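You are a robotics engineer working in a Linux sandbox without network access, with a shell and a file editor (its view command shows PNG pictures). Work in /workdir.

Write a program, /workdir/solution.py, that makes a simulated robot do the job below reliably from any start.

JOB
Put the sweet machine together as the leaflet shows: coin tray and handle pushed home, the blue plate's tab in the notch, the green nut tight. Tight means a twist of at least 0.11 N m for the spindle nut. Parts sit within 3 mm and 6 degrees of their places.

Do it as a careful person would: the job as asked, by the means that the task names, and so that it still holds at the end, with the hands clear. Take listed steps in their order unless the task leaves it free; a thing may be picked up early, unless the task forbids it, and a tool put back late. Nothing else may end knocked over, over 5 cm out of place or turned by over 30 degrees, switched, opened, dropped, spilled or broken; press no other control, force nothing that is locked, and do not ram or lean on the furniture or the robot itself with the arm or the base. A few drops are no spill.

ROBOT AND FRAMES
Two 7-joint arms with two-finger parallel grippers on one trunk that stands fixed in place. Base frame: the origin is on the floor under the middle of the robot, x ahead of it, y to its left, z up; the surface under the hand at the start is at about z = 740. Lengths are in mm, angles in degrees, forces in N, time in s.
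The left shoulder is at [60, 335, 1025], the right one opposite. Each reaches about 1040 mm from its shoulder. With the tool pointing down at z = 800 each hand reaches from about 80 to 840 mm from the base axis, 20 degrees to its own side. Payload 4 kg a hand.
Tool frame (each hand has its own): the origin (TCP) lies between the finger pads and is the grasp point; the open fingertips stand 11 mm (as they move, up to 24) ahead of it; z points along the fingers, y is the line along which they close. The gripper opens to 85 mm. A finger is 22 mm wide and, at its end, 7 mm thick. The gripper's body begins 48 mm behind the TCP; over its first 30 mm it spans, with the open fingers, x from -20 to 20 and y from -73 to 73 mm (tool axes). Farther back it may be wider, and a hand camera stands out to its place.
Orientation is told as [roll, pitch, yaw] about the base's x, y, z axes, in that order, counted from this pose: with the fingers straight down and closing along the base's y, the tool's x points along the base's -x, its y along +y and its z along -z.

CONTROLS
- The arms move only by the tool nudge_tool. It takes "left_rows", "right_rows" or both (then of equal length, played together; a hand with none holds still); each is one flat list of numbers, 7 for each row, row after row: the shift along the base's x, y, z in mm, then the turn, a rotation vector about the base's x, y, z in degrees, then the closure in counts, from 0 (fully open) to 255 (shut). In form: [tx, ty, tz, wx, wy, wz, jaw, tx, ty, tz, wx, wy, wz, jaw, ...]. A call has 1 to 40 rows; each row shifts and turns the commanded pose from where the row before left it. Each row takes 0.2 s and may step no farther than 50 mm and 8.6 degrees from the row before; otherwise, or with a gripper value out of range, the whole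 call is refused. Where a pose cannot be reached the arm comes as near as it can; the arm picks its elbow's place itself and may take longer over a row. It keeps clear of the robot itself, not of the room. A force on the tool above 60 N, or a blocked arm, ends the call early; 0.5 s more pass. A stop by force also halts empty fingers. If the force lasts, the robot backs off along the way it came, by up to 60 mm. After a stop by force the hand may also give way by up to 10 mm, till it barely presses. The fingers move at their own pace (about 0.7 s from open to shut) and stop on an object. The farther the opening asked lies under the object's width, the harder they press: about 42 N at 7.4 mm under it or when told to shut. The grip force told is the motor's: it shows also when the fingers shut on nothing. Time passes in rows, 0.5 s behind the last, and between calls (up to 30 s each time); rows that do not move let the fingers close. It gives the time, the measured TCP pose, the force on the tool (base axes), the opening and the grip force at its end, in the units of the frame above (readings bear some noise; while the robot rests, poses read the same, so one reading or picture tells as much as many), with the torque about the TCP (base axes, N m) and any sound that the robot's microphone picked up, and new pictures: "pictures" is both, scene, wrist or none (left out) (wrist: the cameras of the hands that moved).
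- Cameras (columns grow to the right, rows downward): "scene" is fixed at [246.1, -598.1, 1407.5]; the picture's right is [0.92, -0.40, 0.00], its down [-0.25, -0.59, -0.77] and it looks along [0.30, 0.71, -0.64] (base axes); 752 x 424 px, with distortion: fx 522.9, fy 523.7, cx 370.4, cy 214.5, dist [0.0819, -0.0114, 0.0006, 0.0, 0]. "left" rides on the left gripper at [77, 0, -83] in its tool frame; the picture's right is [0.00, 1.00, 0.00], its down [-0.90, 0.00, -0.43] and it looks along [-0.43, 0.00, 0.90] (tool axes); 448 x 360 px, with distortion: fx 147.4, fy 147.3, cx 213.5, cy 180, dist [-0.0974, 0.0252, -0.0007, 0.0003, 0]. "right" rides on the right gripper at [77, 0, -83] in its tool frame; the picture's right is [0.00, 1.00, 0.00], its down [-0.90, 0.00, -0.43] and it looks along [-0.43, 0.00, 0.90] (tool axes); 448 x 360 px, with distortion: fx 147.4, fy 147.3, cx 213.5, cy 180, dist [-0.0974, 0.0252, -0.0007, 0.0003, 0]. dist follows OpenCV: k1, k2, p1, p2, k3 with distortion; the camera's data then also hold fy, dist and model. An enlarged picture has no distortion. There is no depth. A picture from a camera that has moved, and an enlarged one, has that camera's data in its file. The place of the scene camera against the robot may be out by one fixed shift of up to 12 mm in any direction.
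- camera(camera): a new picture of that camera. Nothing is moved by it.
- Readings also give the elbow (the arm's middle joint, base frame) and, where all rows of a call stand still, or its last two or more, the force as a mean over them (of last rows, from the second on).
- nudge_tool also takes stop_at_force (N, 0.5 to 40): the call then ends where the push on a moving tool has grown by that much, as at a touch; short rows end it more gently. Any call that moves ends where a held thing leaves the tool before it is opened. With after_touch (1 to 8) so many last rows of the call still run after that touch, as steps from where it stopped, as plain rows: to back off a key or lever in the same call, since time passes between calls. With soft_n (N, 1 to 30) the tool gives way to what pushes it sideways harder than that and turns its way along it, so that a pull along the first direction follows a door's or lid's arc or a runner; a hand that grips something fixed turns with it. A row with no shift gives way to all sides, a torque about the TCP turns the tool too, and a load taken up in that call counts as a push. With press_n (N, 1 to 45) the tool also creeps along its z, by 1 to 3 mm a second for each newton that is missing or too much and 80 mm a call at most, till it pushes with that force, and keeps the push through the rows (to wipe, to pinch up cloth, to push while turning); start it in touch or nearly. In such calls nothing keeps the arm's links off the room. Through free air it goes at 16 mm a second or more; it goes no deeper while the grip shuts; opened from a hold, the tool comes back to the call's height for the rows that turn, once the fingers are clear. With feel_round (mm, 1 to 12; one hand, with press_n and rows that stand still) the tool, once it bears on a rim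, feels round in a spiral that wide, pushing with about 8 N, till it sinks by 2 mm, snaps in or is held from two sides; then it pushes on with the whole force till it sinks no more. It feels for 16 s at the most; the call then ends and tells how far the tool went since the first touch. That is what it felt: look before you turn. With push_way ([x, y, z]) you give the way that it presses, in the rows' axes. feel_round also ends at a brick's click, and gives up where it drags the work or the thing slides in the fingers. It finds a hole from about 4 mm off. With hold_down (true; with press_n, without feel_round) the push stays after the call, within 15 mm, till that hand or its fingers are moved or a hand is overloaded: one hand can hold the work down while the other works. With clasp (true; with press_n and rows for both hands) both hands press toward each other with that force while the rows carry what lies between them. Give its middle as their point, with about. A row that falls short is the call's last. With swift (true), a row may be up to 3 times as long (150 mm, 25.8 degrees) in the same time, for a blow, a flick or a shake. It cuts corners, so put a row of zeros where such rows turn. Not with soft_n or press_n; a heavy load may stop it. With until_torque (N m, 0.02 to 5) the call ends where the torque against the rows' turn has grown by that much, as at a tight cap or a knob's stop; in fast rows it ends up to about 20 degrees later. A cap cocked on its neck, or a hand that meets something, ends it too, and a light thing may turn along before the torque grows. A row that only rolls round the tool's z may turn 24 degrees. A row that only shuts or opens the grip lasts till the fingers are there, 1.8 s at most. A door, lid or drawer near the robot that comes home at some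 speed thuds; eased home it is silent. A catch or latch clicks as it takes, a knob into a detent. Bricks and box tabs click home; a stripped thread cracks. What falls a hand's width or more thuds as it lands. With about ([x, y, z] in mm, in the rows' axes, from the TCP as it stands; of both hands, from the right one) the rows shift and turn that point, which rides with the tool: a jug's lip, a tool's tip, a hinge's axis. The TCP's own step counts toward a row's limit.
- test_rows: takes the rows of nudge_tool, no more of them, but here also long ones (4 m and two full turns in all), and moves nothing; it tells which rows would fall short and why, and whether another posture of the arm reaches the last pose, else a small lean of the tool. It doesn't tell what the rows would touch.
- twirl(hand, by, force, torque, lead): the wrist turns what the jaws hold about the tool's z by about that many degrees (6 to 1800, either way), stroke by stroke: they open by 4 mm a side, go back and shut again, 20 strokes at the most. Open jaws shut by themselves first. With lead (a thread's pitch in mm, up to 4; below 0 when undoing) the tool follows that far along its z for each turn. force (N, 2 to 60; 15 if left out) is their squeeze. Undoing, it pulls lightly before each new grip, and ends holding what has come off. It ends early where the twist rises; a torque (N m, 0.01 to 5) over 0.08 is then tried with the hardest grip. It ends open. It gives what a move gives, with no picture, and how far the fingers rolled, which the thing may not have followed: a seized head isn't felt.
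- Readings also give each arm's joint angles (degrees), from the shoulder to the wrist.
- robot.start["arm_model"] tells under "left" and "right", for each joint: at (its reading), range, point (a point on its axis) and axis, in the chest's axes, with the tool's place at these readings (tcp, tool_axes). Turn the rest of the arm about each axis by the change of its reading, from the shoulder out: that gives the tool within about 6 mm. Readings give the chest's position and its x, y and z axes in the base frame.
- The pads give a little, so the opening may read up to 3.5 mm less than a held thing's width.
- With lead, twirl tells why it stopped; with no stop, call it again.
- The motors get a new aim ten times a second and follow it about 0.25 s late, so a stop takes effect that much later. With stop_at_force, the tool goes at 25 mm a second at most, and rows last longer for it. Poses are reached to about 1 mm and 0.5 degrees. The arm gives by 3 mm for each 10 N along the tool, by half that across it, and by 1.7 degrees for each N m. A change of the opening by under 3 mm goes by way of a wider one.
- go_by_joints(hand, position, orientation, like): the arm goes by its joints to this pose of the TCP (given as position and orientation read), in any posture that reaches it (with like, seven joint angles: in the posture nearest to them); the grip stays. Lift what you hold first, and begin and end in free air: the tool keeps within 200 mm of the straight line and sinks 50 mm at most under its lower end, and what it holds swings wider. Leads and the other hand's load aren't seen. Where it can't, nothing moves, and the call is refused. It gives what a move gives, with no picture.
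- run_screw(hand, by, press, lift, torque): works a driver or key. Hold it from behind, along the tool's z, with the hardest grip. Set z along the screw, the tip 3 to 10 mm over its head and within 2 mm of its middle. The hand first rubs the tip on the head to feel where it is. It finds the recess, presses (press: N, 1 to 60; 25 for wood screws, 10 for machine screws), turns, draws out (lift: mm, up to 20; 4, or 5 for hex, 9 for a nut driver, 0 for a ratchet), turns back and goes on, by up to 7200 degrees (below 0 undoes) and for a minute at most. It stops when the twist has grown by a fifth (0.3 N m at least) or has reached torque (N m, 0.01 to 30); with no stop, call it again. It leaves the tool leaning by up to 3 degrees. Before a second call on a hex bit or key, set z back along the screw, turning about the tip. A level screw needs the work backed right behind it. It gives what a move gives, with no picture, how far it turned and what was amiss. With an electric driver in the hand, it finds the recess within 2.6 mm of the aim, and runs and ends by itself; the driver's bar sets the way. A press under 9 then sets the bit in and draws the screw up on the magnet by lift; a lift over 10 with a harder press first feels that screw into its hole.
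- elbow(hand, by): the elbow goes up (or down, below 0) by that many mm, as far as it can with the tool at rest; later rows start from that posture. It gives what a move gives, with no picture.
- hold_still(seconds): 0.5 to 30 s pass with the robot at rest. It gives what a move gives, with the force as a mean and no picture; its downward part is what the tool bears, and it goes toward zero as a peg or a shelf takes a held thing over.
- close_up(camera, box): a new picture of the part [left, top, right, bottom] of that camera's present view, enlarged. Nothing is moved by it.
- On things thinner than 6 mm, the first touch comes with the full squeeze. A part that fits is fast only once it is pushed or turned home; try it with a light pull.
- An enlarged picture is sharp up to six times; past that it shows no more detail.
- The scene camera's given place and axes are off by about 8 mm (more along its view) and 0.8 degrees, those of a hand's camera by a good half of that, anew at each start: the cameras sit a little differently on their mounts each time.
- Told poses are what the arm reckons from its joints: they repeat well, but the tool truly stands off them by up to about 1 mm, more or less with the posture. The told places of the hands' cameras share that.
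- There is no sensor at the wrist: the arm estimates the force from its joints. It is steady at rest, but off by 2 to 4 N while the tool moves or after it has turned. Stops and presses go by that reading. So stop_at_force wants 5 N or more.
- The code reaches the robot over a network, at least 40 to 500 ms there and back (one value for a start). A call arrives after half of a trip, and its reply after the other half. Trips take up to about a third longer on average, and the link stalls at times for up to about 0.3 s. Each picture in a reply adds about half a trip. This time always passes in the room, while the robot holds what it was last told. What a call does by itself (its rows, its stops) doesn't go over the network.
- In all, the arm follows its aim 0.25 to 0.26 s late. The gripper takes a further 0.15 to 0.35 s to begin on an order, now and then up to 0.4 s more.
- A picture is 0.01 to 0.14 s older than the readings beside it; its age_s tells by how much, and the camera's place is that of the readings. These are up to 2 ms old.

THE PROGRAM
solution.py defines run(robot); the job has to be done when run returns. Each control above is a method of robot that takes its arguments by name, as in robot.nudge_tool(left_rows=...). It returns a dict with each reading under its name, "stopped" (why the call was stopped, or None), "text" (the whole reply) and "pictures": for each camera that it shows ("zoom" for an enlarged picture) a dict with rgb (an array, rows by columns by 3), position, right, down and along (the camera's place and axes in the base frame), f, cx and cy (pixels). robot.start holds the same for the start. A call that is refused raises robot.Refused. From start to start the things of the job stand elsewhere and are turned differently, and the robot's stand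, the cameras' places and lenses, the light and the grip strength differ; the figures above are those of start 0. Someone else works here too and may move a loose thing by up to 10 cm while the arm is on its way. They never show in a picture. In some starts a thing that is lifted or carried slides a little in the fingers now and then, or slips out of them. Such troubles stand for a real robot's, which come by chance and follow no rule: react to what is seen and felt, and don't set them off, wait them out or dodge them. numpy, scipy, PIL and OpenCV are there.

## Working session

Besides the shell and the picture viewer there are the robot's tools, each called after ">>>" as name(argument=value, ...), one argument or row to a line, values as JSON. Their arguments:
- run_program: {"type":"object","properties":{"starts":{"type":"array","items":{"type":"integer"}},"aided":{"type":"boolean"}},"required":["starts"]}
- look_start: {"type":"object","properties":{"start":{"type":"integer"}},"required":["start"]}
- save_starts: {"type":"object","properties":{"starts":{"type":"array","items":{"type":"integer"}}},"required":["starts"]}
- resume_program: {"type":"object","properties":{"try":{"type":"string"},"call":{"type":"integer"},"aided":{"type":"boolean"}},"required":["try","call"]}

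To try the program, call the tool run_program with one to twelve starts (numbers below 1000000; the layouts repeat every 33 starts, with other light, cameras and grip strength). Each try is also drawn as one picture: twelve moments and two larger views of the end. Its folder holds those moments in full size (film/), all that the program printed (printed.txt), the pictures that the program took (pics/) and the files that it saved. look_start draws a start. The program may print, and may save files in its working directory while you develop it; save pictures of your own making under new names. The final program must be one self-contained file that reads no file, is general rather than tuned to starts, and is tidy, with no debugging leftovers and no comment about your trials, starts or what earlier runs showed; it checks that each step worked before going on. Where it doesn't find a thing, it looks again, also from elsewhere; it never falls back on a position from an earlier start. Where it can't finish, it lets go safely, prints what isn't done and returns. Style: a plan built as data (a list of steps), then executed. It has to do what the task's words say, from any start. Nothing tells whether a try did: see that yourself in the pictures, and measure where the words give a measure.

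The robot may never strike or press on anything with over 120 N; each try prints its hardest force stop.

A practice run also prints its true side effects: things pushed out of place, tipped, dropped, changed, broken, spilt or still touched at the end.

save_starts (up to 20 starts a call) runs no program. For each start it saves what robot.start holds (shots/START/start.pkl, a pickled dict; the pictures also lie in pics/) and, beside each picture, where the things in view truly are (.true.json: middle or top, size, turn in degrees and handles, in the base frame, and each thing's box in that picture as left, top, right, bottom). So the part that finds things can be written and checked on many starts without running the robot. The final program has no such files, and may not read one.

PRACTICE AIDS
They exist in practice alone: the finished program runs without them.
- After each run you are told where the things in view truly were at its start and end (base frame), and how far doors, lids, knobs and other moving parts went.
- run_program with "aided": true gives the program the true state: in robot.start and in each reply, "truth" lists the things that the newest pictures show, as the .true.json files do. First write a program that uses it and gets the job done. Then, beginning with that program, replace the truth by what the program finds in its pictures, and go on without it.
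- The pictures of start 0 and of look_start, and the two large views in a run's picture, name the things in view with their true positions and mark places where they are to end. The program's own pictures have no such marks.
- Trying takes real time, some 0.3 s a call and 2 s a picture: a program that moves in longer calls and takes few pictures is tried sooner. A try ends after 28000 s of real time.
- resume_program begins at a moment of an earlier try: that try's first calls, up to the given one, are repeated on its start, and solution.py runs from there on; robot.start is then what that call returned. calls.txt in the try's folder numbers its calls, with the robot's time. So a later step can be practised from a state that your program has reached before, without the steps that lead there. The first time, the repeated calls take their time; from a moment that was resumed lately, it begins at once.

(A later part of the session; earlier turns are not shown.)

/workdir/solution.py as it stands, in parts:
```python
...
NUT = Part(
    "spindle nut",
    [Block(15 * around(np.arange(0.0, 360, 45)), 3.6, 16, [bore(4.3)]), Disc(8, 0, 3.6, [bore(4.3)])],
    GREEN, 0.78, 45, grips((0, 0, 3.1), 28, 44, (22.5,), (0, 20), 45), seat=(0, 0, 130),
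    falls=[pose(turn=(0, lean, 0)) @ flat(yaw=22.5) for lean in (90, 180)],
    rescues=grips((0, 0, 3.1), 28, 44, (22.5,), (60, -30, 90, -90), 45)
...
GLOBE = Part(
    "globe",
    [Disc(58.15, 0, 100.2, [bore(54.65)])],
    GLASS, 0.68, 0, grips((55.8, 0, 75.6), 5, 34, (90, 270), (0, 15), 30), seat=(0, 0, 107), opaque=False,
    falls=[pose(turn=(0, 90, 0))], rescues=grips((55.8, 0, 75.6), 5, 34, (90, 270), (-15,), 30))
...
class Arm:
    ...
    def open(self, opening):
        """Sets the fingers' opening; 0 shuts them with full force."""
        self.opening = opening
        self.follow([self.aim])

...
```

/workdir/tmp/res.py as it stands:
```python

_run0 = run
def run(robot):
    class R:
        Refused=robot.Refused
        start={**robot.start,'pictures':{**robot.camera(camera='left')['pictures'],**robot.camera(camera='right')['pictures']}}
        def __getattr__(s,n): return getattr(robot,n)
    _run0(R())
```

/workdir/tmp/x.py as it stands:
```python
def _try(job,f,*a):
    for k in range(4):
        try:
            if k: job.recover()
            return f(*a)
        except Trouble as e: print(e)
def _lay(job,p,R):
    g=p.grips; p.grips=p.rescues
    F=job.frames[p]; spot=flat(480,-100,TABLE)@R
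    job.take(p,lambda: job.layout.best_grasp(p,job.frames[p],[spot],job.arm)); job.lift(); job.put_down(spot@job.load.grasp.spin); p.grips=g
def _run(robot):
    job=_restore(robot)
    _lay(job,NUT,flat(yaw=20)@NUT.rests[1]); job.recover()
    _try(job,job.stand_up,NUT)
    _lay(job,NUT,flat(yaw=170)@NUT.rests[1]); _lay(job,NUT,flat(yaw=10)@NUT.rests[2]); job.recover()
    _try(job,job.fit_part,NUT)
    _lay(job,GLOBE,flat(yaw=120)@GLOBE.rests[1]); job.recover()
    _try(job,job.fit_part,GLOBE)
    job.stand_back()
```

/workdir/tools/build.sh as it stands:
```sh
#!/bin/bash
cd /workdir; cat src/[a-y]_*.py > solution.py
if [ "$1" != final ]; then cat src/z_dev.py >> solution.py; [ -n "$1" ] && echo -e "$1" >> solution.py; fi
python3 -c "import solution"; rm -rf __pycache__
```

>>> resume_program(
  try="035_start38",
  call=235,
  aided=true,
)

```text
start 38: the program ran to its end; ended at 413 s after 16 calls; force stops 0; side effects: none; picture: runs/039_start38/film.png
truly, at the start (base frame, mm): sweet machine base middle [622.0, -80.0, 813.0], turned -176.0 degrees; coin tray middle [474.0, -112.0, 753.0], turned -75.0 degrees; wing handle middle [372.0, -50.0, 748.0], turned 39.0 degrees; drive gear middle [357.0, 134.0, 749.0], turned -136.0 degrees; pocket wheel middle [480.0, 18.0, 751.0], turned -177.0 degrees; cover plate middle [471.0, -223.0, 747.0], turned -95.0 degrees; sweet machine globe middle [653.0, 108.0, 790.0], turned -77.0 degrees; sweet machine lid middle [629.0, -241.0, 761.0], turned -83.0 degrees; spindle nut middle [386.0, -224.0, 748.0], turned 56.0 degrees; square post middle [540.0, 230.0, 841.0], turned -90.0 degrees; small soy sauce bottle middle [585.0, -410.0, 801.0], turned 3.0 degrees; square post middle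 [620.0, 230.0, 841.0], turned -90.0 degrees; small fish sauce bottle middle [660.0, -410.0, 801.0], turned 10.0 degrees; bottle cap middle [482.0, -430.0, 749.0], turned 90.0 degrees; brass thumb nut middle [435.0, 200.0, 748.0], turned 90.0 degrees; small cooking oil bottle middle [585.0, -485.0, 801.0], turned -16.0 degrees
truly, at the end (base frame, mm): sweet machine base middle [617.0, -73.0, 813.0], turned -88.0 degrees; coin tray middle [593.0, -74.0, 758.0], turned -87.0 degrees; wing handle middle [547.0, -75.0, 792.0], turned -88.0 degrees; pocket wheel middle [627.0, -72.0, 844.0], turned -178.0 degrees; cover plate middle [645.0, -72.0, 862.0], turned -89.0 degrees; sweet machine globe middle [653.0, 108.0, 790.0], turned -77.0 degrees; sweet machine lid middle [629.0, -241.0, 761.0], turned -83.0 degrees; spindle nut middle [386.0, -224.0, 748.0], turned 56.0 degrees; small cooking oil bottle middle [585.0, -485.0, 801.0], turned -16.0 degrees; square post middle [540.0, 230.0, 841.0], turned -90.0 degrees; small soy sauce bottle middle [585.0, -410.0, 801.0], turned 3.0 degrees; bottle cap middle [494.0, -490.0, 749.0], turned 90.0 degrees; bottle cap middle [482.0, -430.0, 749.0], turned 90.0 degrees; bottle cap middle [482.0, -550.0, 749.0], turned 90.0 degrees; square post middle [620.0, 230.0, 841.0], turned -90.0 degrees; bottle cap middle [494.0, -610.0, 749.0], turned 90.0 degrees
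ry: _run(_Robot(robot))
         ~~~~^^^^^^^^^^^^^^^
  File "solution.py", line 1642, in _run
    _lay(job,NUT,flat(yaw=20)@NUT.rests[1]); job.recover()
    ~~~~^^^^^^^^^^^^^^^^^^^^^^^^^^^^^^^^^^^
  File "solution.py", line 1639, in _lay
    job.take(p,lambda: job.layout.best_grasp(p,job.frames[p],[spot],job.arm)); job.lift(); job.put_down(spot@job.load.grasp.spin); p.grips=g
    ~~~~~~~~^^^^^^^^^^^^^^^^^^^^^^^^^^^^^^^^^^^^^^^^^^^^^^^^^^^^^^^^^^^^^^^^^
  File "solution.py", line 1563, in w
    try: r = fn(self, *a, **k)
             ~~^^^^^^^^^^^^^^^
  File "solution.py", line 1162, in take
    raise Trouble(f"cannot get at the {part.name}")
<run_path>.Trouble: cannot get at the spindle nut

t 410.9 real 185 views 6
```

```bash
cd /workdir; grep -E "FIT.*(nut|globe)|> (stand_up|take|put_down|recover|fit_part)|TROUBLE|sound|Error" runs/039_start38/trace.txt | cut -c1-7,20-150 | sed -E 's/ +/ /g' | head -70
```

```text
 399.1 FIT v3 spindle nut 1.03 [385.3 -223.6 740.0] y10.3 l0.0 n3 TRUE d[-0.7 0.4] y56 l0 z740
 410.9 FIT v5 globe 1.26 [653.3 107.3 740.8] y-2.1 l0.0 n1 TRUE d[0.3 -0.7] y-77 l0 z740
 410.9 take spindle nut .
 410.9 ROUBLE cannot get at the spindle nut
```

```bash
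cd /workdir; sed -i 's/flat(480,-100,TABLE)/flat(425,-140,TABLE)/; s/^    _lay(job,NUT,flat(yaw=20)/    _lay(job,NUT,flat(yaw=170)@NUT.rests[1]); _lay(job,NUT,flat(yaw=-20)/' tmp/x.py; sed -i 's/_lay(job,NUT,flat(yaw=10)@NUT.rests\[2\])/_lay(job,NUT,flat(yaw=10)@NUT.rests[2])/; s/_lay(job,GLOBE,flat(yaw=120)/_lay(job,GLOBE,flat(30,210,0,200)/' tmp/x.py; tools/build.sh; cat tmp/st.py tmp/x.py tmp/res.py >> solution.py
```

```text
(no output)
```

>>> resume_program(
  try="035_start38",
  call=235,
  aided=true,
)

```text
start 38: the program ran to its end; ended at 762 s after 187 calls; force stops 0; side effects: sweets nut is still touched; picture: runs/040_start38/film.png
truly, at the start (base frame, mm): sweet machine base middle [622.0, -80.0, 813.0], turned -176.0 degrees; coin tray middle [474.0, -112.0, 753.0], turned -75.0 degrees; wing handle middle [372.0, -50.0, 748.0], turned 39.0 degrees; drive gear middle [357.0, 134.0, 749.0], turned -136.0 degrees; pocket wheel middle [480.0, 18.0, 751.0], turned -177.0 degrees; cover plate middle [471.0, -223.0, 747.0], turned -95.0 degrees; sweet machine globe middle [653.0, 108.0, 790.0], turned -77.0 degrees; sweet machine lid middle [629.0, -241.0, 761.0], turned -83.0 degrees; spindle nut middle [386.0, -224.0, 748.0], turned 56.0 degrees; square post middle [540.0, 230.0, 841.0], turned -90.0 degrees; small soy sauce bottle middle [585.0, -410.0, 801.0], turned 3.0 degrees; square post middle [620.0, 230.0, 841.0], turned -90.0 degrees; small fish sauce bottle middle [660.0, -410.0, 801.0], turned 10.0 degrees; bottle cap middle [482.0, -430.0, 749.0], turned 90.0 degrees; brass thumb nut middle [435.0, 200.0, 748.0], turned 90.0 degrees; small cooking oil bottle middle [585.0, -485.0, 801.0], turned -16.0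 degrees
truly, at the end (base frame, mm): sweet machine base middle [617.0, -73.0, 813.0], turned -88.0 degrees; coin tray middle [593.0, -74.0, 758.0], turned -87.0 degrees; wing handle middle [547.0, -75.0, 792.0], turned -88.0 degrees; drive gear middle [627.0, -72.0, 824.0], turned -138.0 degrees; pocket wheel middle [627.0, -72.0, 844.0], turned -178.0 degrees; cover plate middle [645.0, -72.0, 862.0], turned -89.0 degrees; sweet machine globe middle [653.0, 108.0, 790.0], turned -77.0 degrees; sweet machine lid middle [629.0, -241.0, 761.0], turned -83.0 degrees; spindle nut middle [626.0, -72.0, 886.0], turned 137.0 degrees; sweet machine leaflet middle [851.0, -75.0, 953.0], turned -91.0 degrees; peg hook middle [467.0, 467.0, 769.0], turned -90.0 degrees; peg hook middle [467.0, 533.0, 769.0], turned -90.0 degrees; peg hook middle [467.0, 401.0, 769.0], turned -90.0 degrees; hook rest middle [495.0, 500.0, 754.0], turned -90.0 degrees; hook bar middle [372.0, 500.0, 753.0], turned -90.0 degrees; spice stand base middle [610.0, 500.0, 760.0], turned -90.0 degrees
y: r = fn(self, *a, **k)
             ~~^^^^^^^^^^^^^^^
  File "solution.py", line 1297, in fit_part
    if not all(self.pass_gate(gate) for gate in GATES[part]):
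           ~~~^^^^^^^^^^^^^^^^^^^^^^^^^^^^^^^^^^^^^^^^^^^^^^
  File "solution.py", line 1297, in <genexpr>
    if not all(self.pass_gate(gate) for gate in GATES[part]):
               ~~~~~~~~~~~~~~^^^^^^
  File "solution.py", line 1563, in w
    try: r = fn(self, *a, **k)
             ~~^^^^^^^^^^^^^^^
  File "solution.py", line 1345, in pass_gate
    if (goal - arm.tool)[:3, 3] @ way < (5.5 if part in RUNS else 2.2):
                                                ^^^^
NameError: name 'part' is not defined. Did you mean: 'Part'?

t 761.8 real 197 views 36
```

```bash
cd /workdir; grep -E "FIT.*(nut|globe)|> (stand_up|take|put_down|recover|fit_part)|TROUBLE|sound|Error" runs/040_start38/trace.txt | cut -c1-7,18-150 | sed -E 's/ +/ /g' | head -70
```

```text
 399.1 FIT v3 spindle nut 1.03 [385.4 -223.6 740.0] y10.4 l0.0 n3 TRUE d[-0.6 0.4] y56 l0 z740
 410.9 FIT v5 globe 1.26 [653.5 107.4 740.7] y-1.9 l0.0 n1 TRUE d[0.5 -0.6] y-77 l0 z740
 410.9 > take spindle nut .
 418.2 FIT v6 spindle nut 1.17 [385.6 -225.0 740.1] y10.5 l0.0 n3 TRUE d[-0.4 -1.0] y56 l0 z740
 428.1 > put_down [432.9 -141.4 753.9] y-100.0 l90.0
 440.6 FIT v7 spindle nut 1.16 [430.8 -141.2 754.0] y-99.7 l90.0 n3 TRUE d[8.8 -2.2] y-100 l90 z734
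 440.6 > take spindle nut .
 460.1 FIT v8 spindle nut 1.14 [429.3 -139.8 754.0] y-100.1 l90.0 n3 TRUE d[7.3 -0.8] y-100 l90 z734
 471.4 > put_down [417.5 -137.3 753.9] y70.0 l90.0
 486.0 FIT v9 spindle nut 1.10 [413.4 -138.4 753.9] y70.8 l90.0 n3 TRUE d[-8.6 3.6] y71 l90 z734
 486.0 > recover
 493.0 FIT v13 spindle nut 0.50 [421.4 -141.9 740.0] y9.7 l0.0 n3 TRUE d[-0.6 0.1] y71 l90 z734
 493.0 FIT v13 spindle nut 1.04 [413.2 -138.6 753.8] h138.1 t90.0 n3 TRUE d[-8.8 3.4] y71 l90 z734
 493.0 FIT v13 spindle nut 0.46 [419.9 -142.1 756.0] h144.7 t0.0 n3 TRUE d[-2.1 -0.1] y71 l90 z734
 506.3 FIT v15 globe 1.27 [653.4 107.3 740.8] y-2.3 l0.0 n1 TRUE d[0.4 -0.7] y-77 l0 z740
 506.3 > stand_up spindle nut
 506.3 > take spindle nut .
 516.5 FIT v16 spindle nut 1.16 [413.4 -138.3 754.0] h138.3 t90.0 n3 TRUE d[-8.6 3.7] y71 l90 z734
 527.6 > put_down [412.0 -136.0 740.0] y-19.4 l0.0
 540.8 FIT v17 spindle nut 1.17 [411.1 -134.7 740.0] y-18.8 l0.0 n3 TRUE d[-0.9 1.3] y116 l0 z740
 540.8 > take spindle nut .
 553.3 FIT v18 spindle nut 1.17 [411.8 -137.2 740.1] y-19.0 l0.0 n3 TRUE d[-0.2 -1.2] y116 l0 z740
 562.8 > put_down [432.9 -141.4 753.9] y-100.0 l90.0
 575.7 FIT v19 spindle nut 1.15 [432.0 -140.8 754.0] y-99.1 l90.0 n3 TRUE d[8.0 -1.8] y80 l90 z734
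 575.7 > take spindle nut .
 595.4 FIT v20 spindle nut 1.12 [429.8 -138.8 754.1] y-99.6 l90.0 n3 TRUE d[5.8 0.2] y80 l90 z734
 608.0 > put_down [425.0 -140.0 756.0] h-102.5 t0.0
 621.2 FIT v21 spindle nut 1.11 [423.4 -139.1 756.0] h-101.4 t0.0 n3 TRUE d[-1.6 1.9] y124 l179 z742
 621.2 > recover
 629.3 FIT v25 spindle nut 0.87 [424.4 -139.1 740.0] y-11.5 l0.0 n3 TRUE d[-0.6 1.9] y124 l179 z742
 629.3 FIT v25 spindle nut 0.50 [412.6 -140.9 753.9] h166.5 t90.0 n3 TRUE d[-12.4 0.1] y124 l179 z742
 629.3 FIT v25 spindle nut 1.01 [423.3 -139.3 756.0] h168.6 t0.0 n3 TRUE d[-1.7 1.7] y124 l179 z742
 650.3 FIT v27 globe 1.26 [653.5 107.4 740.7] y-2.1 l0.0 n1 TRUE d[0.5 -0.6] y-77 l0 z740
 650.3 > fit_part spindle nut
 650.3 > stand_up spindle nut
 650.3 > take spindle nut .
 662.5 FIT v28 spindle nut 1.15 [423.3 -138.9 756.0] h168.5 t0.0 n3 TRUE d[-1.7 2.1] y124 l179 z742
 673.8 > put_down [420.0 -136.0 753.9] y-90.0 l90.0
 686.0 FIT v29 spindle nut 1.09 [419.0 -135.9 753.9] h-157.7 t90.0 n3 TRUE d[6.0 0.1] y90 l90 z734
 686.0 > take spindle nut .
 699.0 FIT v30 spindle nut 1.16 [421.5 -137.3 754.1] y-89.9 l90.0 n3 TRUE d[8.5 -1.3] y90 l90 z734
 711.5 > put_down [424.0 -136.0 740.0] y89.8 l0.0
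 724.9 FIT v31 spindle nut 1.14 [422.4 -137.6 740.1] y90.8 l0.0 n3 TRUE d[0.4 -1.6] y136 l0 z740
 724.9 > take spindle nut .
 736.2 FIT v32 spindle nut 1.13 [421.1 -135.5 740.1] y91.0 l0.0 n3 TRUE d[-0.9 0.5] y136 l0 z740
 751.2 FIT v34 spindle nut 1.00 [615.3 -95.2 910.0] y92.5 l0.3 n1 TRUE d[-0.7 -0.2] y137 l0 z910
 756.8 FIT v35 spindle nut 1.04 [625.0 -71.5 888.6] y92.1 l0.1 n1 TRUE d[-1.0 0.5] y137 l0 z889
NameErrpart' is not defined. Did you mean: 'Part'?
```

```bash
cd /workdir; cat > tools/names.py <<'EOF'
import dis,builtins,types,sys,ast,re
sys.path.insert(0,'/workdir'); import solution
src=open('/workdir/solution.py').read()
def walk(c):
    for i in dis.get_instructions(c):
        if i.opname=='LOAD_GLOBAL' and not hasattr(solution,i.argval) and not hasattr(builtins,i.argval): print('UNDEFINED',i.argval,'in',c.co_name)
    for k in c.co_consts:
        if isinstance(k,types.CodeType): walk(k)
walk(compile(src,'s','exec'))
t=ast.parse(src); stored={n.attr for n in ast.walk(t) if isinstance(n,ast.Attribute) and isinstance(n.ctx,ast.Store)}|{n.name for n in ast.walk(t) if isinstance(n,(ast.FunctionDef,ast.ClassDef))}
for n in ast.walk(t):
    if isinstance(n,ast.Attribute) and isinstance(n.value,ast.Name) and n.value.id in('self','arm','part','job','view') and n.attr not in stored: print('ATTR?',n.value.id,n.attr,n.lineno)
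if len(sys.argv)>1:
    for name in sorted(stored|{n.id for n in ast.walk(t) if isinstance(n,ast.Name)}|{a.name for n in ast.walk(t) if isinstance(n,ast.ImportFrom) for a in n.names}):
        if len(re.findall(r'\b'+name+r'\b',src))==1: print('unused',name)
EOF
sed -i 's#python3 -c "import solution"#python3 tools/names.py#' tools/build.sh
sed -i 's/(5.5 if part in RUNS else 2.2)/(5.5 if self.load.part in RUNS else 2.2)/' src/f_task.py
python3 - <<'EOF'
s=open('tmp/x.py').read(); a=s.index("    _lay(job,NUT"); b=s.index("    _lay(job,GLOBE")
open('tmp/x.py','w').write(s[:a]+s[b:])
EOF
tools/build.sh; cat tmp/st.py tmp/x.py tmp/res.py >> solution.py
```

```text
(no output)
```

>>> resume_program(
  try="035_start38",
  call=235,
  aided=true,
)

```text
start 38: the program ran to its end; ended at 413 s after 16 calls; force stops 0; side effects: none; picture: runs/041_start38/film.png
truly, at the start (base frame, mm): sweet machine base middle [622.0, -80.0, 813.0], turned -176.0 degrees; coin tray middle [474.0, -112.0, 753.0], turned -75.0 degrees; wing handle middle [372.0, -50.0, 748.0], turned 39.0 degrees; drive gear middle [357.0, 134.0, 749.0], turned -136.0 degrees; pocket wheel middle [480.0, 18.0, 751.0], turned -177.0 degrees; cover plate middle [471.0, -223.0, 747.0], turned -95.0 degrees; sweet machine globe middle [653.0, 108.0, 790.0], turned -77.0 degrees; sweet machine lid middle [629.0, -241.0, 761.0], turned -83.0 degrees; spindle nut middle [386.0, -224.0, 748.0], turned 56.0 degrees; square post middle [540.0, 230.0, 841.0], turned -90.0 degrees; small soy sauce bottle middle [585.0, -410.0, 801.0], turned 3.0 degrees; square post middle [620.0, 230.0, 841.0], turned -90.0 degrees; small fish sauce bottle middle [660.0, -410.0, 801.0], turned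 10.0 degrees; bottle cap middle [482.0, -430.0, 749.0], turned 90.0 degrees; brass thumb nut middle [435.0, 200.0, 748.0], turned 90.0 degrees; small cooking oil bottle middle [585.0, -485.0, 801.0], turned -16.0 degrees
truly, at the end (base frame, mm): sweet machine base middle [617.0, -73.0, 813.0], turned -88.0 degrees; coin tray middle [593.0, -74.0, 758.0], turned -87.0 degrees; wing handle middle [547.0, -75.0, 792.0], turned -88.0 degrees; pocket wheel middle [627.0, -72.0, 844.0], turned -178.0 degrees; cover plate middle [645.0, -72.0, 862.0], turned -89.0 degrees; sweet machine globe middle [653.0, 108.0, 790.0], turned -77.0 degrees; sweet machine lid middle [629.0, -241.0, 761.0], turned -83.0 degrees; spindle nut middle [386.0, -224.0, 748.0], turned 56.0 degrees; small cooking oil bottle middle [585.0, -485.0, 801.0], turned -16.0 degrees; square post middle [540.0, 230.0, 841.0], turned -90.0 degrees; small soy sauce bottle middle [585.0, -410.0, 801.0], turned 3.0 degrees; bottle cap middle [494.0, -490.0, 749.0], turned 90.0 degrees; bottle cap middle [482.0, -430.0, 749.0], turned 90.0 degrees; bottle cap middle [482.0, -550.0, 749.0], turned 90.0 degrees; square post middle [620.0, 230.0, 841.0], turned -90.0 degrees; bottle cap middle [494.0, -610.0, 749.0], turned 90.0 degrees
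t(robot))
         ~~~~^^^^^^^^^^^^^^^
  File "solution.py", line 1642, in _run
    _lay(job,GLOBE,flat(30,210,0,200)@GLOBE.rests[1]); job.recover()
    ~~~~^^^^^^^^^^^^^^^^^^^^^^^^^^^^^^^^^^^^^^^^^^^^^
  File "solution.py", line 1639, in _lay
    job.take(p,lambda: job.layout.best_grasp(p,job.frames[p],[spot],job.arm)); job.lift(); job.put_down(spot@job.load.grasp.spin); p.grips=g
    ~~~~~~~~^^^^^^^^^^^^^^^^^^^^^^^^^^^^^^^^^^^^^^^^^^^^^^^^^^^^^^^^^^^^^^^^^
  File "solution.py", line 1563, in w
    try: r = fn(self, *a, **k)
             ~~^^^^^^^^^^^^^^^
  File "solution.py", line 1162, in take
    raise Trouble(f"cannot get at the {part.name}")
<run_path>.Trouble: cannot get at the globe

t 411.3 real 15 views 6
```

```bash
cd /workdir; grep -E "FIT.*(globe)|> (stand_up|take|put_down|recover|fit_part)|TROUBLE|sound|Error" runs/041_start38/trace.txt | cut -c1-7,18-150 | sed -E 's/ +/ /g' | head -50
```

```text
 411.3 FIT v5 globe 1.26 [653.3 107.4 740.8] y-2.2 l0.0 n1 TRUE d[0.3 -0.6] y-77 l0 z740
 411.3 > take globe .
 411.3 TROUBLE cannot get at the globe
```

```bash
cd /workdir; sed -i 's/flat(30,210,0,200)/flat(10,140,0,115)/' tmp/x.py; tools/build.sh; cat tmp/st.py tmp/x.py tmp/res.py >> solution.py
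```

```text
(no output)
```

>>> resume_program(
  try="035_start38",
  call=235,
  aided=true,
)

```text
start 38: the program ran to its end; ended at 611 s after 119 calls; force stops 0; side effects: none; picture: runs/042_start38/film.png
truly, at the start (base frame, mm): sweet machine base middle [622.0, -80.0, 813.0], turned -176.0 degrees; coin tray middle [474.0, -112.0, 753.0], turned -75.0 degrees; wing handle middle [372.0, -50.0, 748.0], turned 39.0 degrees; drive gear middle [357.0, 134.0, 749.0], turned -136.0 degrees; pocket wheel middle [480.0, 18.0, 751.0], turned -177.0 degrees; cover plate middle [471.0, -223.0, 747.0], turned -95.0 degrees; sweet machine globe middle [653.0, 108.0, 790.0], turned -77.0 degrees; sweet machine lid middle [629.0, -241.0, 761.0], turned -83.0 degrees; spindle nut middle [386.0, -224.0, 748.0], turned 56.0 degrees; square post middle [540.0, 230.0, 841.0], turned -90.0 degrees; small soy sauce bottle middle [585.0, -410.0, 801.0], turned 3.0 degrees; square post middle [620.0, 230.0, 841.0], turned -90.0 degrees; small fish sauce bottle middle [660.0, -410.0, 801.0], turned 10.0 degrees; bottle cap middle [482.0, -430.0, 749.0], turned 90.0 degrees; brass thumb nut middle [435.0, 200.0, 748.0], turned 90.0 degrees; small cooking oil bottle middle [585.0, -485.0, 801.0], turned -16.0 degrees
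truly, at the end (base frame, mm): sweet machine base middle [617.0, -73.0, 813.0], turned -88.0 degrees; coin tray middle [593.0, -74.0, 758.0], turned -87.0 degrees; wing handle middle [547.0, -75.0, 792.0], turned -88.0 degrees; drive gear middle [627.0, -72.0, 824.0], turned -138.0 degrees; pocket wheel middle [627.0, -72.0, 844.0], turned -178.0 degrees; cover plate middle [645.0, -72.0, 862.0], turned -89.0 degrees; sweet machine globe middle [625.0, -72.0, 897.0], turned 38.0 degrees; sweet machine lid middle [629.0, -241.0, 761.0], turned -83.0 degrees; spindle nut middle [386.0, -224.0, 748.0], turned 56.0 degrees; peg hook middle [467.0, 467.0, 769.0], turned -90.0 degrees; small cooking oil bottle middle [585.0, -485.0, 801.0], turned -16.0 degrees; peg hook middle [467.0, 533.0, 769.0], turned -90.0 degrees; small soy sauce bottle middle [585.0, -410.0, 801.0], turned 3.0 degrees; peg hook middle [467.0, 401.0, 769.0], turned -90.0 degrees; hook rest middle [495.0, 500.0, 754.0], turned -90.0 degrees; bottle cap middle [494.0, -490.0, 749.0], turned 90.0 degrees
the globe is not firm in the fingers
t 610.9 real 133 views 28
```

```bash
cd /workdir; grep -E "FIT.*(globe)|> (stand_up|take|put_down|recover|fit_part)|TROUBLE|sound|Error" runs/042_start38/trace.txt | cut -c1-7,18-150 | sed -E 's/ +/ /g' | head -50
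```

```text
 411.3 FIT v5 globe 1.26 [653.2 107.3 740.7] y-2.0 l0.0 n1 TRUE d[0.2 -0.7] y-77 l0 z740
 411.3 > take globe .
 418.3 FIT v6 globe 1.23 [653.1 107.1 741.0] y-3.6 l0.0 n1 TRUE d[0.1 -0.9] y-77 l0 z740
 430.2 > put_down [456.2 -45.4 798.1] y115.0 l90.0
 443.6 FIT v7 globe 1.02 [451.1 -48.5 798.9] y114.7 l90.0 n3 TRUE d[21.1 -46.5] y25 l90 z736
 443.6 > recover
 455.1 FIT v11 globe 0.29 [426.9 3.7 740.0] y-0.0 l0.0 n1 TRUE d[-3.1 5.7] y25 l90 z736
 455.1 FIT v11 globe 1.04 [449.7 -45.8 798.9] y114.8 l90.0 n3 TRUE d[19.7 -43.8] y25 l90 z736
 470.0 > fit_part globe
 470.0 > stand_up globe
 470.0 > take globe .
 478.0 FIT v14 globe 0.99 [450.7 -48.4 799.1] y114.7 l90.0 n3 TRUE d[20.7 -46.4] y25 l90 z736
 489.6 TROUBLE the globe is not firm in the fingers
 489.6 > recover
 509.7 FIT v18 globe 0.24 [449.6 -29.0 740.1] y-0.2 l0.0 n1 TRUE d[-3.4 6.0] y27 l90 z726
 509.7 FIT v18 globe 1.00 [474.1 -78.1 798.9] y117.4 l90.0 n3 TRUE d[21.1 -43.1] y27 l90 z726
 526.2 > fit_part globe
 526.2 > stand_up globe
 526.2 > take globe .
 534.8 FIT v21 globe 0.97 [474.9 -80.9 798.9] y117.1 l90.0 n3 TRUE d[21.9 -45.9] y27 l90 z726
 548.5 > put_down [436.0 -76.0 740.0] y117.4 l0.0
 561.6 FIT v22 globe 1.15 [436.0 -75.1 740.6] y117.1 l0.0 n1 TRUE d[-1.0 -1.1] y33 l0 z740
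 561.6 > take globe .
 572.9 FIT v23 globe 1.22 [435.9 -73.6 739.9] y116.8 l0.0 n1 TRUE d[-1.1 0.4] y33 l0 z740
 586.0 FIT v25 globe 0.98 [624.0 -70.4 919.6] y123.0 l0.4 n1 TRUE d[-2.0 0.6] y39 l0 z919
 592.8 FIT v26 globe 1.00 [624.3 -70.6 862.8] y122.9 l0.2 n1 TRUE d[-1.7 1.4] y38 l0 z863
 602.8 FIT v27 globe 1.13 [624.0 -70.7 846.9] y122.3 l0.1 n1 TRUE d[-1.0 1.3] y38 l0 z847
```

```bash
cd /workdir; tools/build.sh
```

```text
(no output)
```

>>> run_program(
  starts=[34,42,46,48,35,36],
  aided=true,
)

```text
start 34: the program ran to its end; ended at 778 s after 442 calls; force stops 0; side effects: none; picture: runs/043_start34/film.png
truly, at the start (base frame, mm): sweet machine base middle [648.0, -26.0, 813.0], turned 98.0 degrees; coin tray middle [398.0, -127.0, 753.0], turned -93.0 degrees; wing handle middle [368.0, 6.0, 748.0], turned 43.0 degrees; drive gear middle [472.0, -3.0, 749.0], turned -165.0 degrees; pocket wheel middle [472.0, 141.0, 751.0], turned 110.0 degrees; cover plate middle [427.0, -257.0, 747.0], turned -33.0 degrees; sweet machine globe middle [665.0, 152.0, 790.0], turned -94.0 degrees; sweet machine lid middle [641.0, -196.0, 761.0], turned -90.0 degrees; spindle nut middle [501.0, -84.0, 748.0], turned 152.0 degrees; square post middle [540.0, 280.0, 841.0], turned -90.0 degrees; square post middle [620.0, 280.0, 841.0], turned -90.0 degrees; brass thumb nut middle [435.0, 250.0, 748.0], turned 90.0 degrees; brass thumb nut middle [400.0, 310.0, 748.0], turned 90.0 degrees; small soy sauce bottle middle [585.0, -360.0, 801.0], turned 3.0 degrees; post block middle [580.0, 280.0, 754.0], turned -90.0 degrees; bottle cap middle [482.0, -380.0, 749.0], turned 90.0 degrees
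truly, at the end (base frame, mm): sweet machine base middle [636.0, -33.0, 813.0], turned -122.0 degrees; coin tray middle [616.0, -21.0, 758.0], turned -123.0 degrees; wing handle middle [576.0, 5.0, 792.0], turned -122.0 degrees; drive gear middle [644.0, -37.0, 824.0], turned -173.0 degrees; pocket wheel middle [644.0, -38.0, 844.0], turned 148.0 degrees; cover plate middle [659.0, -48.0, 862.0], turned -125.0 degrees; sweet machine globe middle [644.0, -38.0, 897.0], turned -79.0 degrees; sweet machine lid middle [644.0, -38.0, 960.0], turned -92.0 degrees; spindle nut middle [644.0, -38.0, 878.0], turned 147.0 degrees; peg hook middle [467.0, 517.0, 769.0], turned -90.0 degrees; peg hook middle [467.0, 451.0, 769.0], turned -90.0 degrees; small cooking oil bottle middle [585.0, -435.0, 801.0], turned -16.0 degrees; bottle cap middle [482.0, -500.0, 749.0], turned 90.0 degrees; peg hook middle [467.0, 583.0, 769.0], turned -90.0 degrees; bottle cap middle [494.0, -440.0, 749.0], turned 90.0 degrees; hook rest middle [495.0, 550.0, 754.0], turned -90.0 degrees
make room in front of the base: the drive gear is not firm in the fingers
The sweet machine is put together.
t 777.5 real 569 views 112

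start 42: the program ran to its end; ended at 767 s after 443 calls; force stops 0; side effects: none; picture: runs/043_start42/film.png
truly, at the start (base frame, mm): sweet machine base middle [621.0, 95.0, 813.0], turned -94.0 degrees; coin tray middle [478.0, 26.0, 753.0], turned -23.0 degrees; wing handle middle [468.0, 127.0, 748.0], turned 56.0 degrees; drive gear middle [344.0, 298.0, 749.0], turned 46.0 degrees; pocket wheel middle [493.0, 251.0, 751.0], turned -55.0 degrees; cover plate middle [496.0, -96.0, 747.0], turned 92.0 degrees; sweet machine globe middle [665.0, 243.0, 790.0], turned 88.0 degrees; sweet machine lid middle [648.0, -80.0, 761.0], turned -139.0 degrees; spindle nut middle [377.0, 51.0, 748.0], turned 79.0 degrees; square post middle [540.0, 380.0, 841.0], turned -90.0 degrees; square post middle [620.0, 380.0, 841.0], turned -90.0 degrees; brass thumb nut middle [435.0, 350.0, 748.0], turned 90.0 degrees; small soy sauce bottle middle [585.0, -260.0, 801.0], turned 3.0 degrees; post block middle [580.0, 380.0, 754.0], turned -90.0 degrees; brass thumb nut middle [400.0, 410.0, 748.0], turned 90.0 degrees; small fish sauce bottle middle [660.0, -260.0, 801.0], turned 10.0 degrees
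truly, at the end (base frame, mm): sweet machine base middle [621.0, 95.0, 813.0], turned -95.0 degrees; coin tray middle [595.0, 97.0, 758.0], turned -95.0 degrees; wing handle middle [550.0, 101.0, 792.0], turned -95.0 degrees; drive gear middle [630.0, 94.0, 824.0], turned 55.0 degrees; pocket wheel middle [630.0, 95.0, 844.0], turned -94.0 degrees; cover plate middle [648.0, 93.0, 862.0], turned -97.0 degrees; sweet machine globe middle [629.0, 94.0, 897.0], turned 86.0 degrees; sweet machine lid middle [629.0, 95.0, 960.0], turned -141.0 degrees; spindle nut middle [630.0, 95.0, 878.0], turned 85.0 degrees; square post middle [540.0, 380.0, 841.0], turned -90.0 degrees; peg hook middle [467.0, 551.0, 769.0], turned -90.0 degrees; square post middle [620.0, 380.0, 841.0], turned -90.0 degrees; bottle cap middle [494.0, -460.0, 749.0], turned 90.0 degrees; bottle cap middle [482.0, -400.0, 749.0], turned 90.0 degrees; peg hook middle [467.0, 617.0, 769.0], turned -90.0 degrees; brass thumb nut middle [400.0, 410.0, 748.0], turned 90.0 degrees
The sweet machine is put together.
t 766.8 real 585 views 109

start 46: the program ran to its end; ended at 724 s after 412 calls; force stops 0; side effects: none; picture: runs/043_start46/film.png
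truly, at the start (base frame, mm): sweet machine base middle [750.0, 24.0, 813.0], turned -92.0 degrees; coin tray middle [482.0, 186.0, 753.0], turned 93.0 degrees; wing handle middle [509.0, 96.0, 748.0], turned 108.0 degrees; drive gear middle [462.0, 283.0, 749.0], turned 39.0 degrees; pocket wheel middle [610.0, 192.0, 751.0], turned -86.0 degrees; cover plate middle [526.0, -140.0, 747.0], turned 16.0 degrees; sweet machine globe middle [750.0, 192.0, 790.0], turned -103.0 degrees; sweet machine lid middle [753.0, -134.0, 761.0], turned -77.0 degrees; spindle nut middle [634.0, 63.0, 748.0], turned -52.0 degrees; square post middle [640.0, 330.0, 841.0], turned -90.0 degrees; brass thumb nut middle [535.0, 300.0, 748.0], turned 90.0 degrees; brass thumb nut middle [500.0, 360.0, 748.0], turned 90.0 degrees; bottle cap middle [582.0, -330.0, 749.0], turned 90.0 degrees; small soy sauce bottle middle [685.0, -310.0, 801.0], turned 3.0 degrees; square post middle [720.0, 330.0, 841.0], turned -90.0 degrees
truly, at the end (base frame, mm): sweet machine base middle [671.0, 46.0, 813.0], turned -87.0 degrees; coin tray middle [648.0, 43.0, 758.0], turned -87.0 degrees; wing handle middle [600.0, 42.0, 792.0], turned -87.0 degrees; drive gear middle [680.0, 46.0, 824.0], turned 44.0 degrees; pocket wheel middle [680.0, 47.0, 844.0], turned -86.0 degrees; cover plate middle [698.0, 48.0, 862.0], turned -88.0 degrees; sweet machine globe middle [680.0, 47.0, 897.0], turned -102.0 degrees; sweet machine lid middle [680.0, 47.0, 960.0], turned -43.0 degrees; spindle nut middle [680.0, 47.0, 878.0], turned -42.0 degrees; peg hook middle [567.0, 501.0, 769.0], turned -90.0 degrees; peg hook middle [567.0, 567.0, 769.0], turned -90.0 degrees; hook bar middle [472.0, 600.0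, 753.0], turned -90.0 degrees; bottle cap middle [582.0, -450.0, 749.0], turned 90.0 degrees; bottle cap middle [594.0, -510.0, 749.0], turned 90.0 degrees; brass thumb nut middle [500.0, 360.0, 748.0], turned 90.0 degrees; square post middle [640.0, 330.0, 841.0], turned -90.0 degrees
The sweet machine is put together.
t 724.0 real 532 views 99

start 48: the program ran to its end; ended at 707 s after 418 calls; force stops 0; side effects: none; picture: runs/043_start48/film.png
truly, at the start (base frame, mm): sweet machine base middle [773.0, -17.0, 813.0], turned 179.0 degrees; coin tray middle [599.0, -259.0, 753.0], turned 71.0 degrees; wing handle middle [557.0, 193.0, 748.0], turned -77.0 degrees; drive gear middle [498.0, 85.0, 749.0], turned -4.0 degrees; pocket wheel middle [547.0, -103.0, 751.0], turned -92.0 degrees; cover plate middle [651.0, -49.0, 747.0], turned -84.0 degrees; sweet machine globe middle [687.0, 156.0, 790.0], turned 103.0 degrees; sweet machine lid middle [767.0, -197.0, 761.0], turned -87.0 degrees; spindle nut middle [497.0, -208.0, 748.0], turned -19.0 degrees; square post middle [640.0, 280.0, 841.0], turned -90.0 degrees; brass thumb nut middle [535.0, 250.0, 748.0], turned 90.0 degrees; brass thumb nut middle [500.0, 310.0, 748.0], turned 90.0 degrees; square post middle [720.0, 280.0, 841.0], turned -90.0 degrees; post block middle [680.0, 280.0, 754.0], turned -90.0 degrees; peg hook middle [567.0, 451.0, 769.0], turned -90.0 degrees; peg hook middle [567.0, 517.0, 769.0], turned -90.0 degrees
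truly, at the end (base frame, mm): sweet machine base middle [636.0, -3.0, 813.0], turned -86.0 degrees; coin tray middle [613.0, -5.0, 758.0], turned -87.0 degrees; wing handle middle [565.0, -7.0, 792.0], turned -87.0 degrees; drive gear middle [645.0, -2.0, 824.0], turned -1.0 degrees; pocket wheel middle [645.0, -2.0, 844.0], turned -86.0 degrees; cover plate middle [663.0, 0.0, 862.0], turned -86.0 degrees; sweet machine globe middle [645.0, -2.0, 897.0], turned 81.0 degrees; sweet machine lid middle [646.0, -2.0, 960.0], turned -82.0 degrees; spindle nut middle [645.0, -2.0, 878.0], turned -41.0 degrees; hook bar middle [472.0, 550.0, 753.0], turned -90.0 degrees; peg hook middle [567.0, 517.0, 769.0], turned -90.0 degrees; peg hook middle [567.0, 451.0, 769.0], turned -90.0 degrees; bottle cap middle [582.0, -500.0, 749.0], turned 90.0 degrees; peg hook middle [567.0, 583.0, 769.0], turned -90.0 degrees; bottle cap middle [594.0, -440.0, 749.0], turned 90.0 degrees; hook rest middle [595.0, 550.0, 754.0], turned -90.0 degrees
The sweet machine is put together.
t 707.4 real 536 views 99

start 35: the program ran to its end; ended at 836 s after 424 calls; force stops 0; side effects: none; picture: runs/043_start35/film.png
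truly, at the start (base frame, mm): sweet machine base middle [749.0, 89.0, 813.0], turned 90.0 degrees; coin tray middle [492.0, 77.0, 753.0], turned 108.0 degrees; wing handle middle [626.0, -48.0, 748.0], turned -74.0 degrees; drive gear middle [457.0, 289.0, 749.0], turned 114.0 degrees; pocket wheel middle [590.0, 236.0, 751.0], turned -99.0 degrees; cover plate middle [515.0, -40.0, 747.0], turned 10.0 degrees; sweet machine globe middle [767.0, 262.0, 790.0], turned -93.0 degrees; sweet machine lid middle [735.0, -114.0, 761.0], turned -176.0 degrees; spindle nut middle [611.0, 47.0, 748.0], turned -60.0 degrees; square post middle [640.0, 380.0, 841.0], turned -90.0 degrees; square post middle [720.0, 380.0, 841.0], turned -90.0 degrees; brass thumb nut middle [535.0, 350.0, 748.0], turned 90.0 degrees; brass thumb nut middle [500.0, 410.0, 748.0], turned 90.0 degrees; post block middle [680.0, 380.0, 754.0], turned -90.0 degrees; peg hook middle [567.0, 551.0, 769.0], turned -90.0 degrees; peg hook middle [567.0, 617.0, 769.0], turned -90.0 degrees
truly, at the end (base frame, mm): sweet machine base middle [686.0, 122.0, 813.0], turned -63.0 degrees; coin tray middle [665.0, 111.0, 758.0], turned -63.0 degrees; wing handle middle [622.0, 90.0, 792.0], turned -63.0 degrees; drive gear middle [694.0, 126.0, 824.0], turned 112.0 degrees; pocket wheel middle [693.0, 126.0, 844.0], turned -63.0 degrees; cover plate middle [710.0, 134.0, 862.0], turned -66.0 degrees; sweet machine globe middle [693.0, 125.0, 897.0], turned -92.0 degrees; sweet machine lid middle [693.0, 125.0, 960.0], turned -180.0 degrees; spindle nut middle [694.0, 126.0, 878.0], turned -62.0 degrees; square post middle [640.0, 380.0, 841.0], turned -90.0 degrees; brass thumb nut middle [500.0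, 410.0, 748.0], turned 90.0 degrees; peg hook middle [567.0, 551.0, 769.0], turned -90.0 degrees; bottle cap middle [594.0, -460.0, 749.0], turned 90.0 degrees; bottle cap middle [582.0, -400.0, 749.0], turned 90.0 degrees; peg hook middle [567.0, 617.0, 769.0], turned -90.0 degrees; brass thumb nut middle [535.0, 350.0, 748.0], turned 90.0 degrees
The sweet machine is put together.
t 835.7 real 584 views 103

start 36: the program ran to its end; ended at 829 s after 416 calls; force stops 0; side effects: none; picture: runs/043_start36/film.png
truly, at the start (base frame, mm): sweet machine base middle [680.0, -71.0, 813.0], turned -97.0 degrees; coin tray middle [415.0, -207.0, 753.0], turned 92.0 degrees; wing handle middle [500.0, -116.0, 748.0], turned 106.0 degrees; drive gear middle [441.0, 32.0, 749.0], turned -1.0 degrees; pocket wheel middle [543.0, 87.0, 751.0], turned -83.0 degrees; cover plate middle [536.0, -218.0, 747.0], turned -122.0 degrees; sweet machine globe middle [697.0, 104.0, 790.0], turned -76.0 degrees; sweet machine lid middle [694.0, -242.0, 761.0], turned -96.0 degrees; spindle nut middle [430.0, -283.0, 748.0], turned 54.0 degrees; square post middle [590.0, 230.0, 841.0], turned -90.0 degrees; square post middle [670.0, 230.0, 841.0], turned -90.0 degrees; brass thumb nut middle [485.0, 200.0, 748.0], turned 90.0 degrees; small soy sauce bottle middle [635.0, -410.0, 801.0], turned 3.0 degrees; post block middle [630.0, 230.0, 754.0], turned -90.0 degrees; brass thumb nut middle [450.0, 260.0, 748.0], turned 90.0 degrees; bottle cap middle [532.0, -430.0, 749.0], turned 90.0 degrees
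truly, at the end (base frame, mm): sweet machine base middle [680.0, -70.0, 813.0], turned -97.0 degrees; coin tray middle [657.0, -67.0, 758.0], turned -97.0 degrees; wing handle middle [609.0, -62.0, 792.0], turned -96.0 degrees; drive gear middle [689.0, -72.0, 824.0], turned -12.0 degrees; pocket wheel middle [688.0, -72.0, 844.0], turned -98.0 degrees; cover plate middle [707.0, -74.0, 862.0], turned -98.0 degrees; sweet machine globe middle [688.0, -72.0, 897.0], turned -83.0 degrees; sweet machine lid middle [687.0, -72.0, 960.0], turned -73.0 degrees; spindle nut middle [689.0, -72.0, 878.0], turned 38.0 degrees; peg hook middle [517.0, 467.0, 769.0], turned -90.0 degrees; peg hook middle [517.0, 533.0, 769.0], turned -90.0 degrees; hook bar middle [422.0, 500.0, 753.0], turned -90.0 degrees; peg hook middle [517.0, 401.0, 769.0], turned -90.0 degrees; bottle cap middle [544.0, -490.0, 749.0], turned 90.0 degrees; hook rest middle [545.0, 500.0, 754.0], turned -90.0 degrees; bottle cap middle [532.0, -550.0, 749.0], turned 90.0 degrees
push the coin tray home: the coin tray is not firm in the fingers
The sweet machine is put together.
t 828.5 real 582 views 108
```

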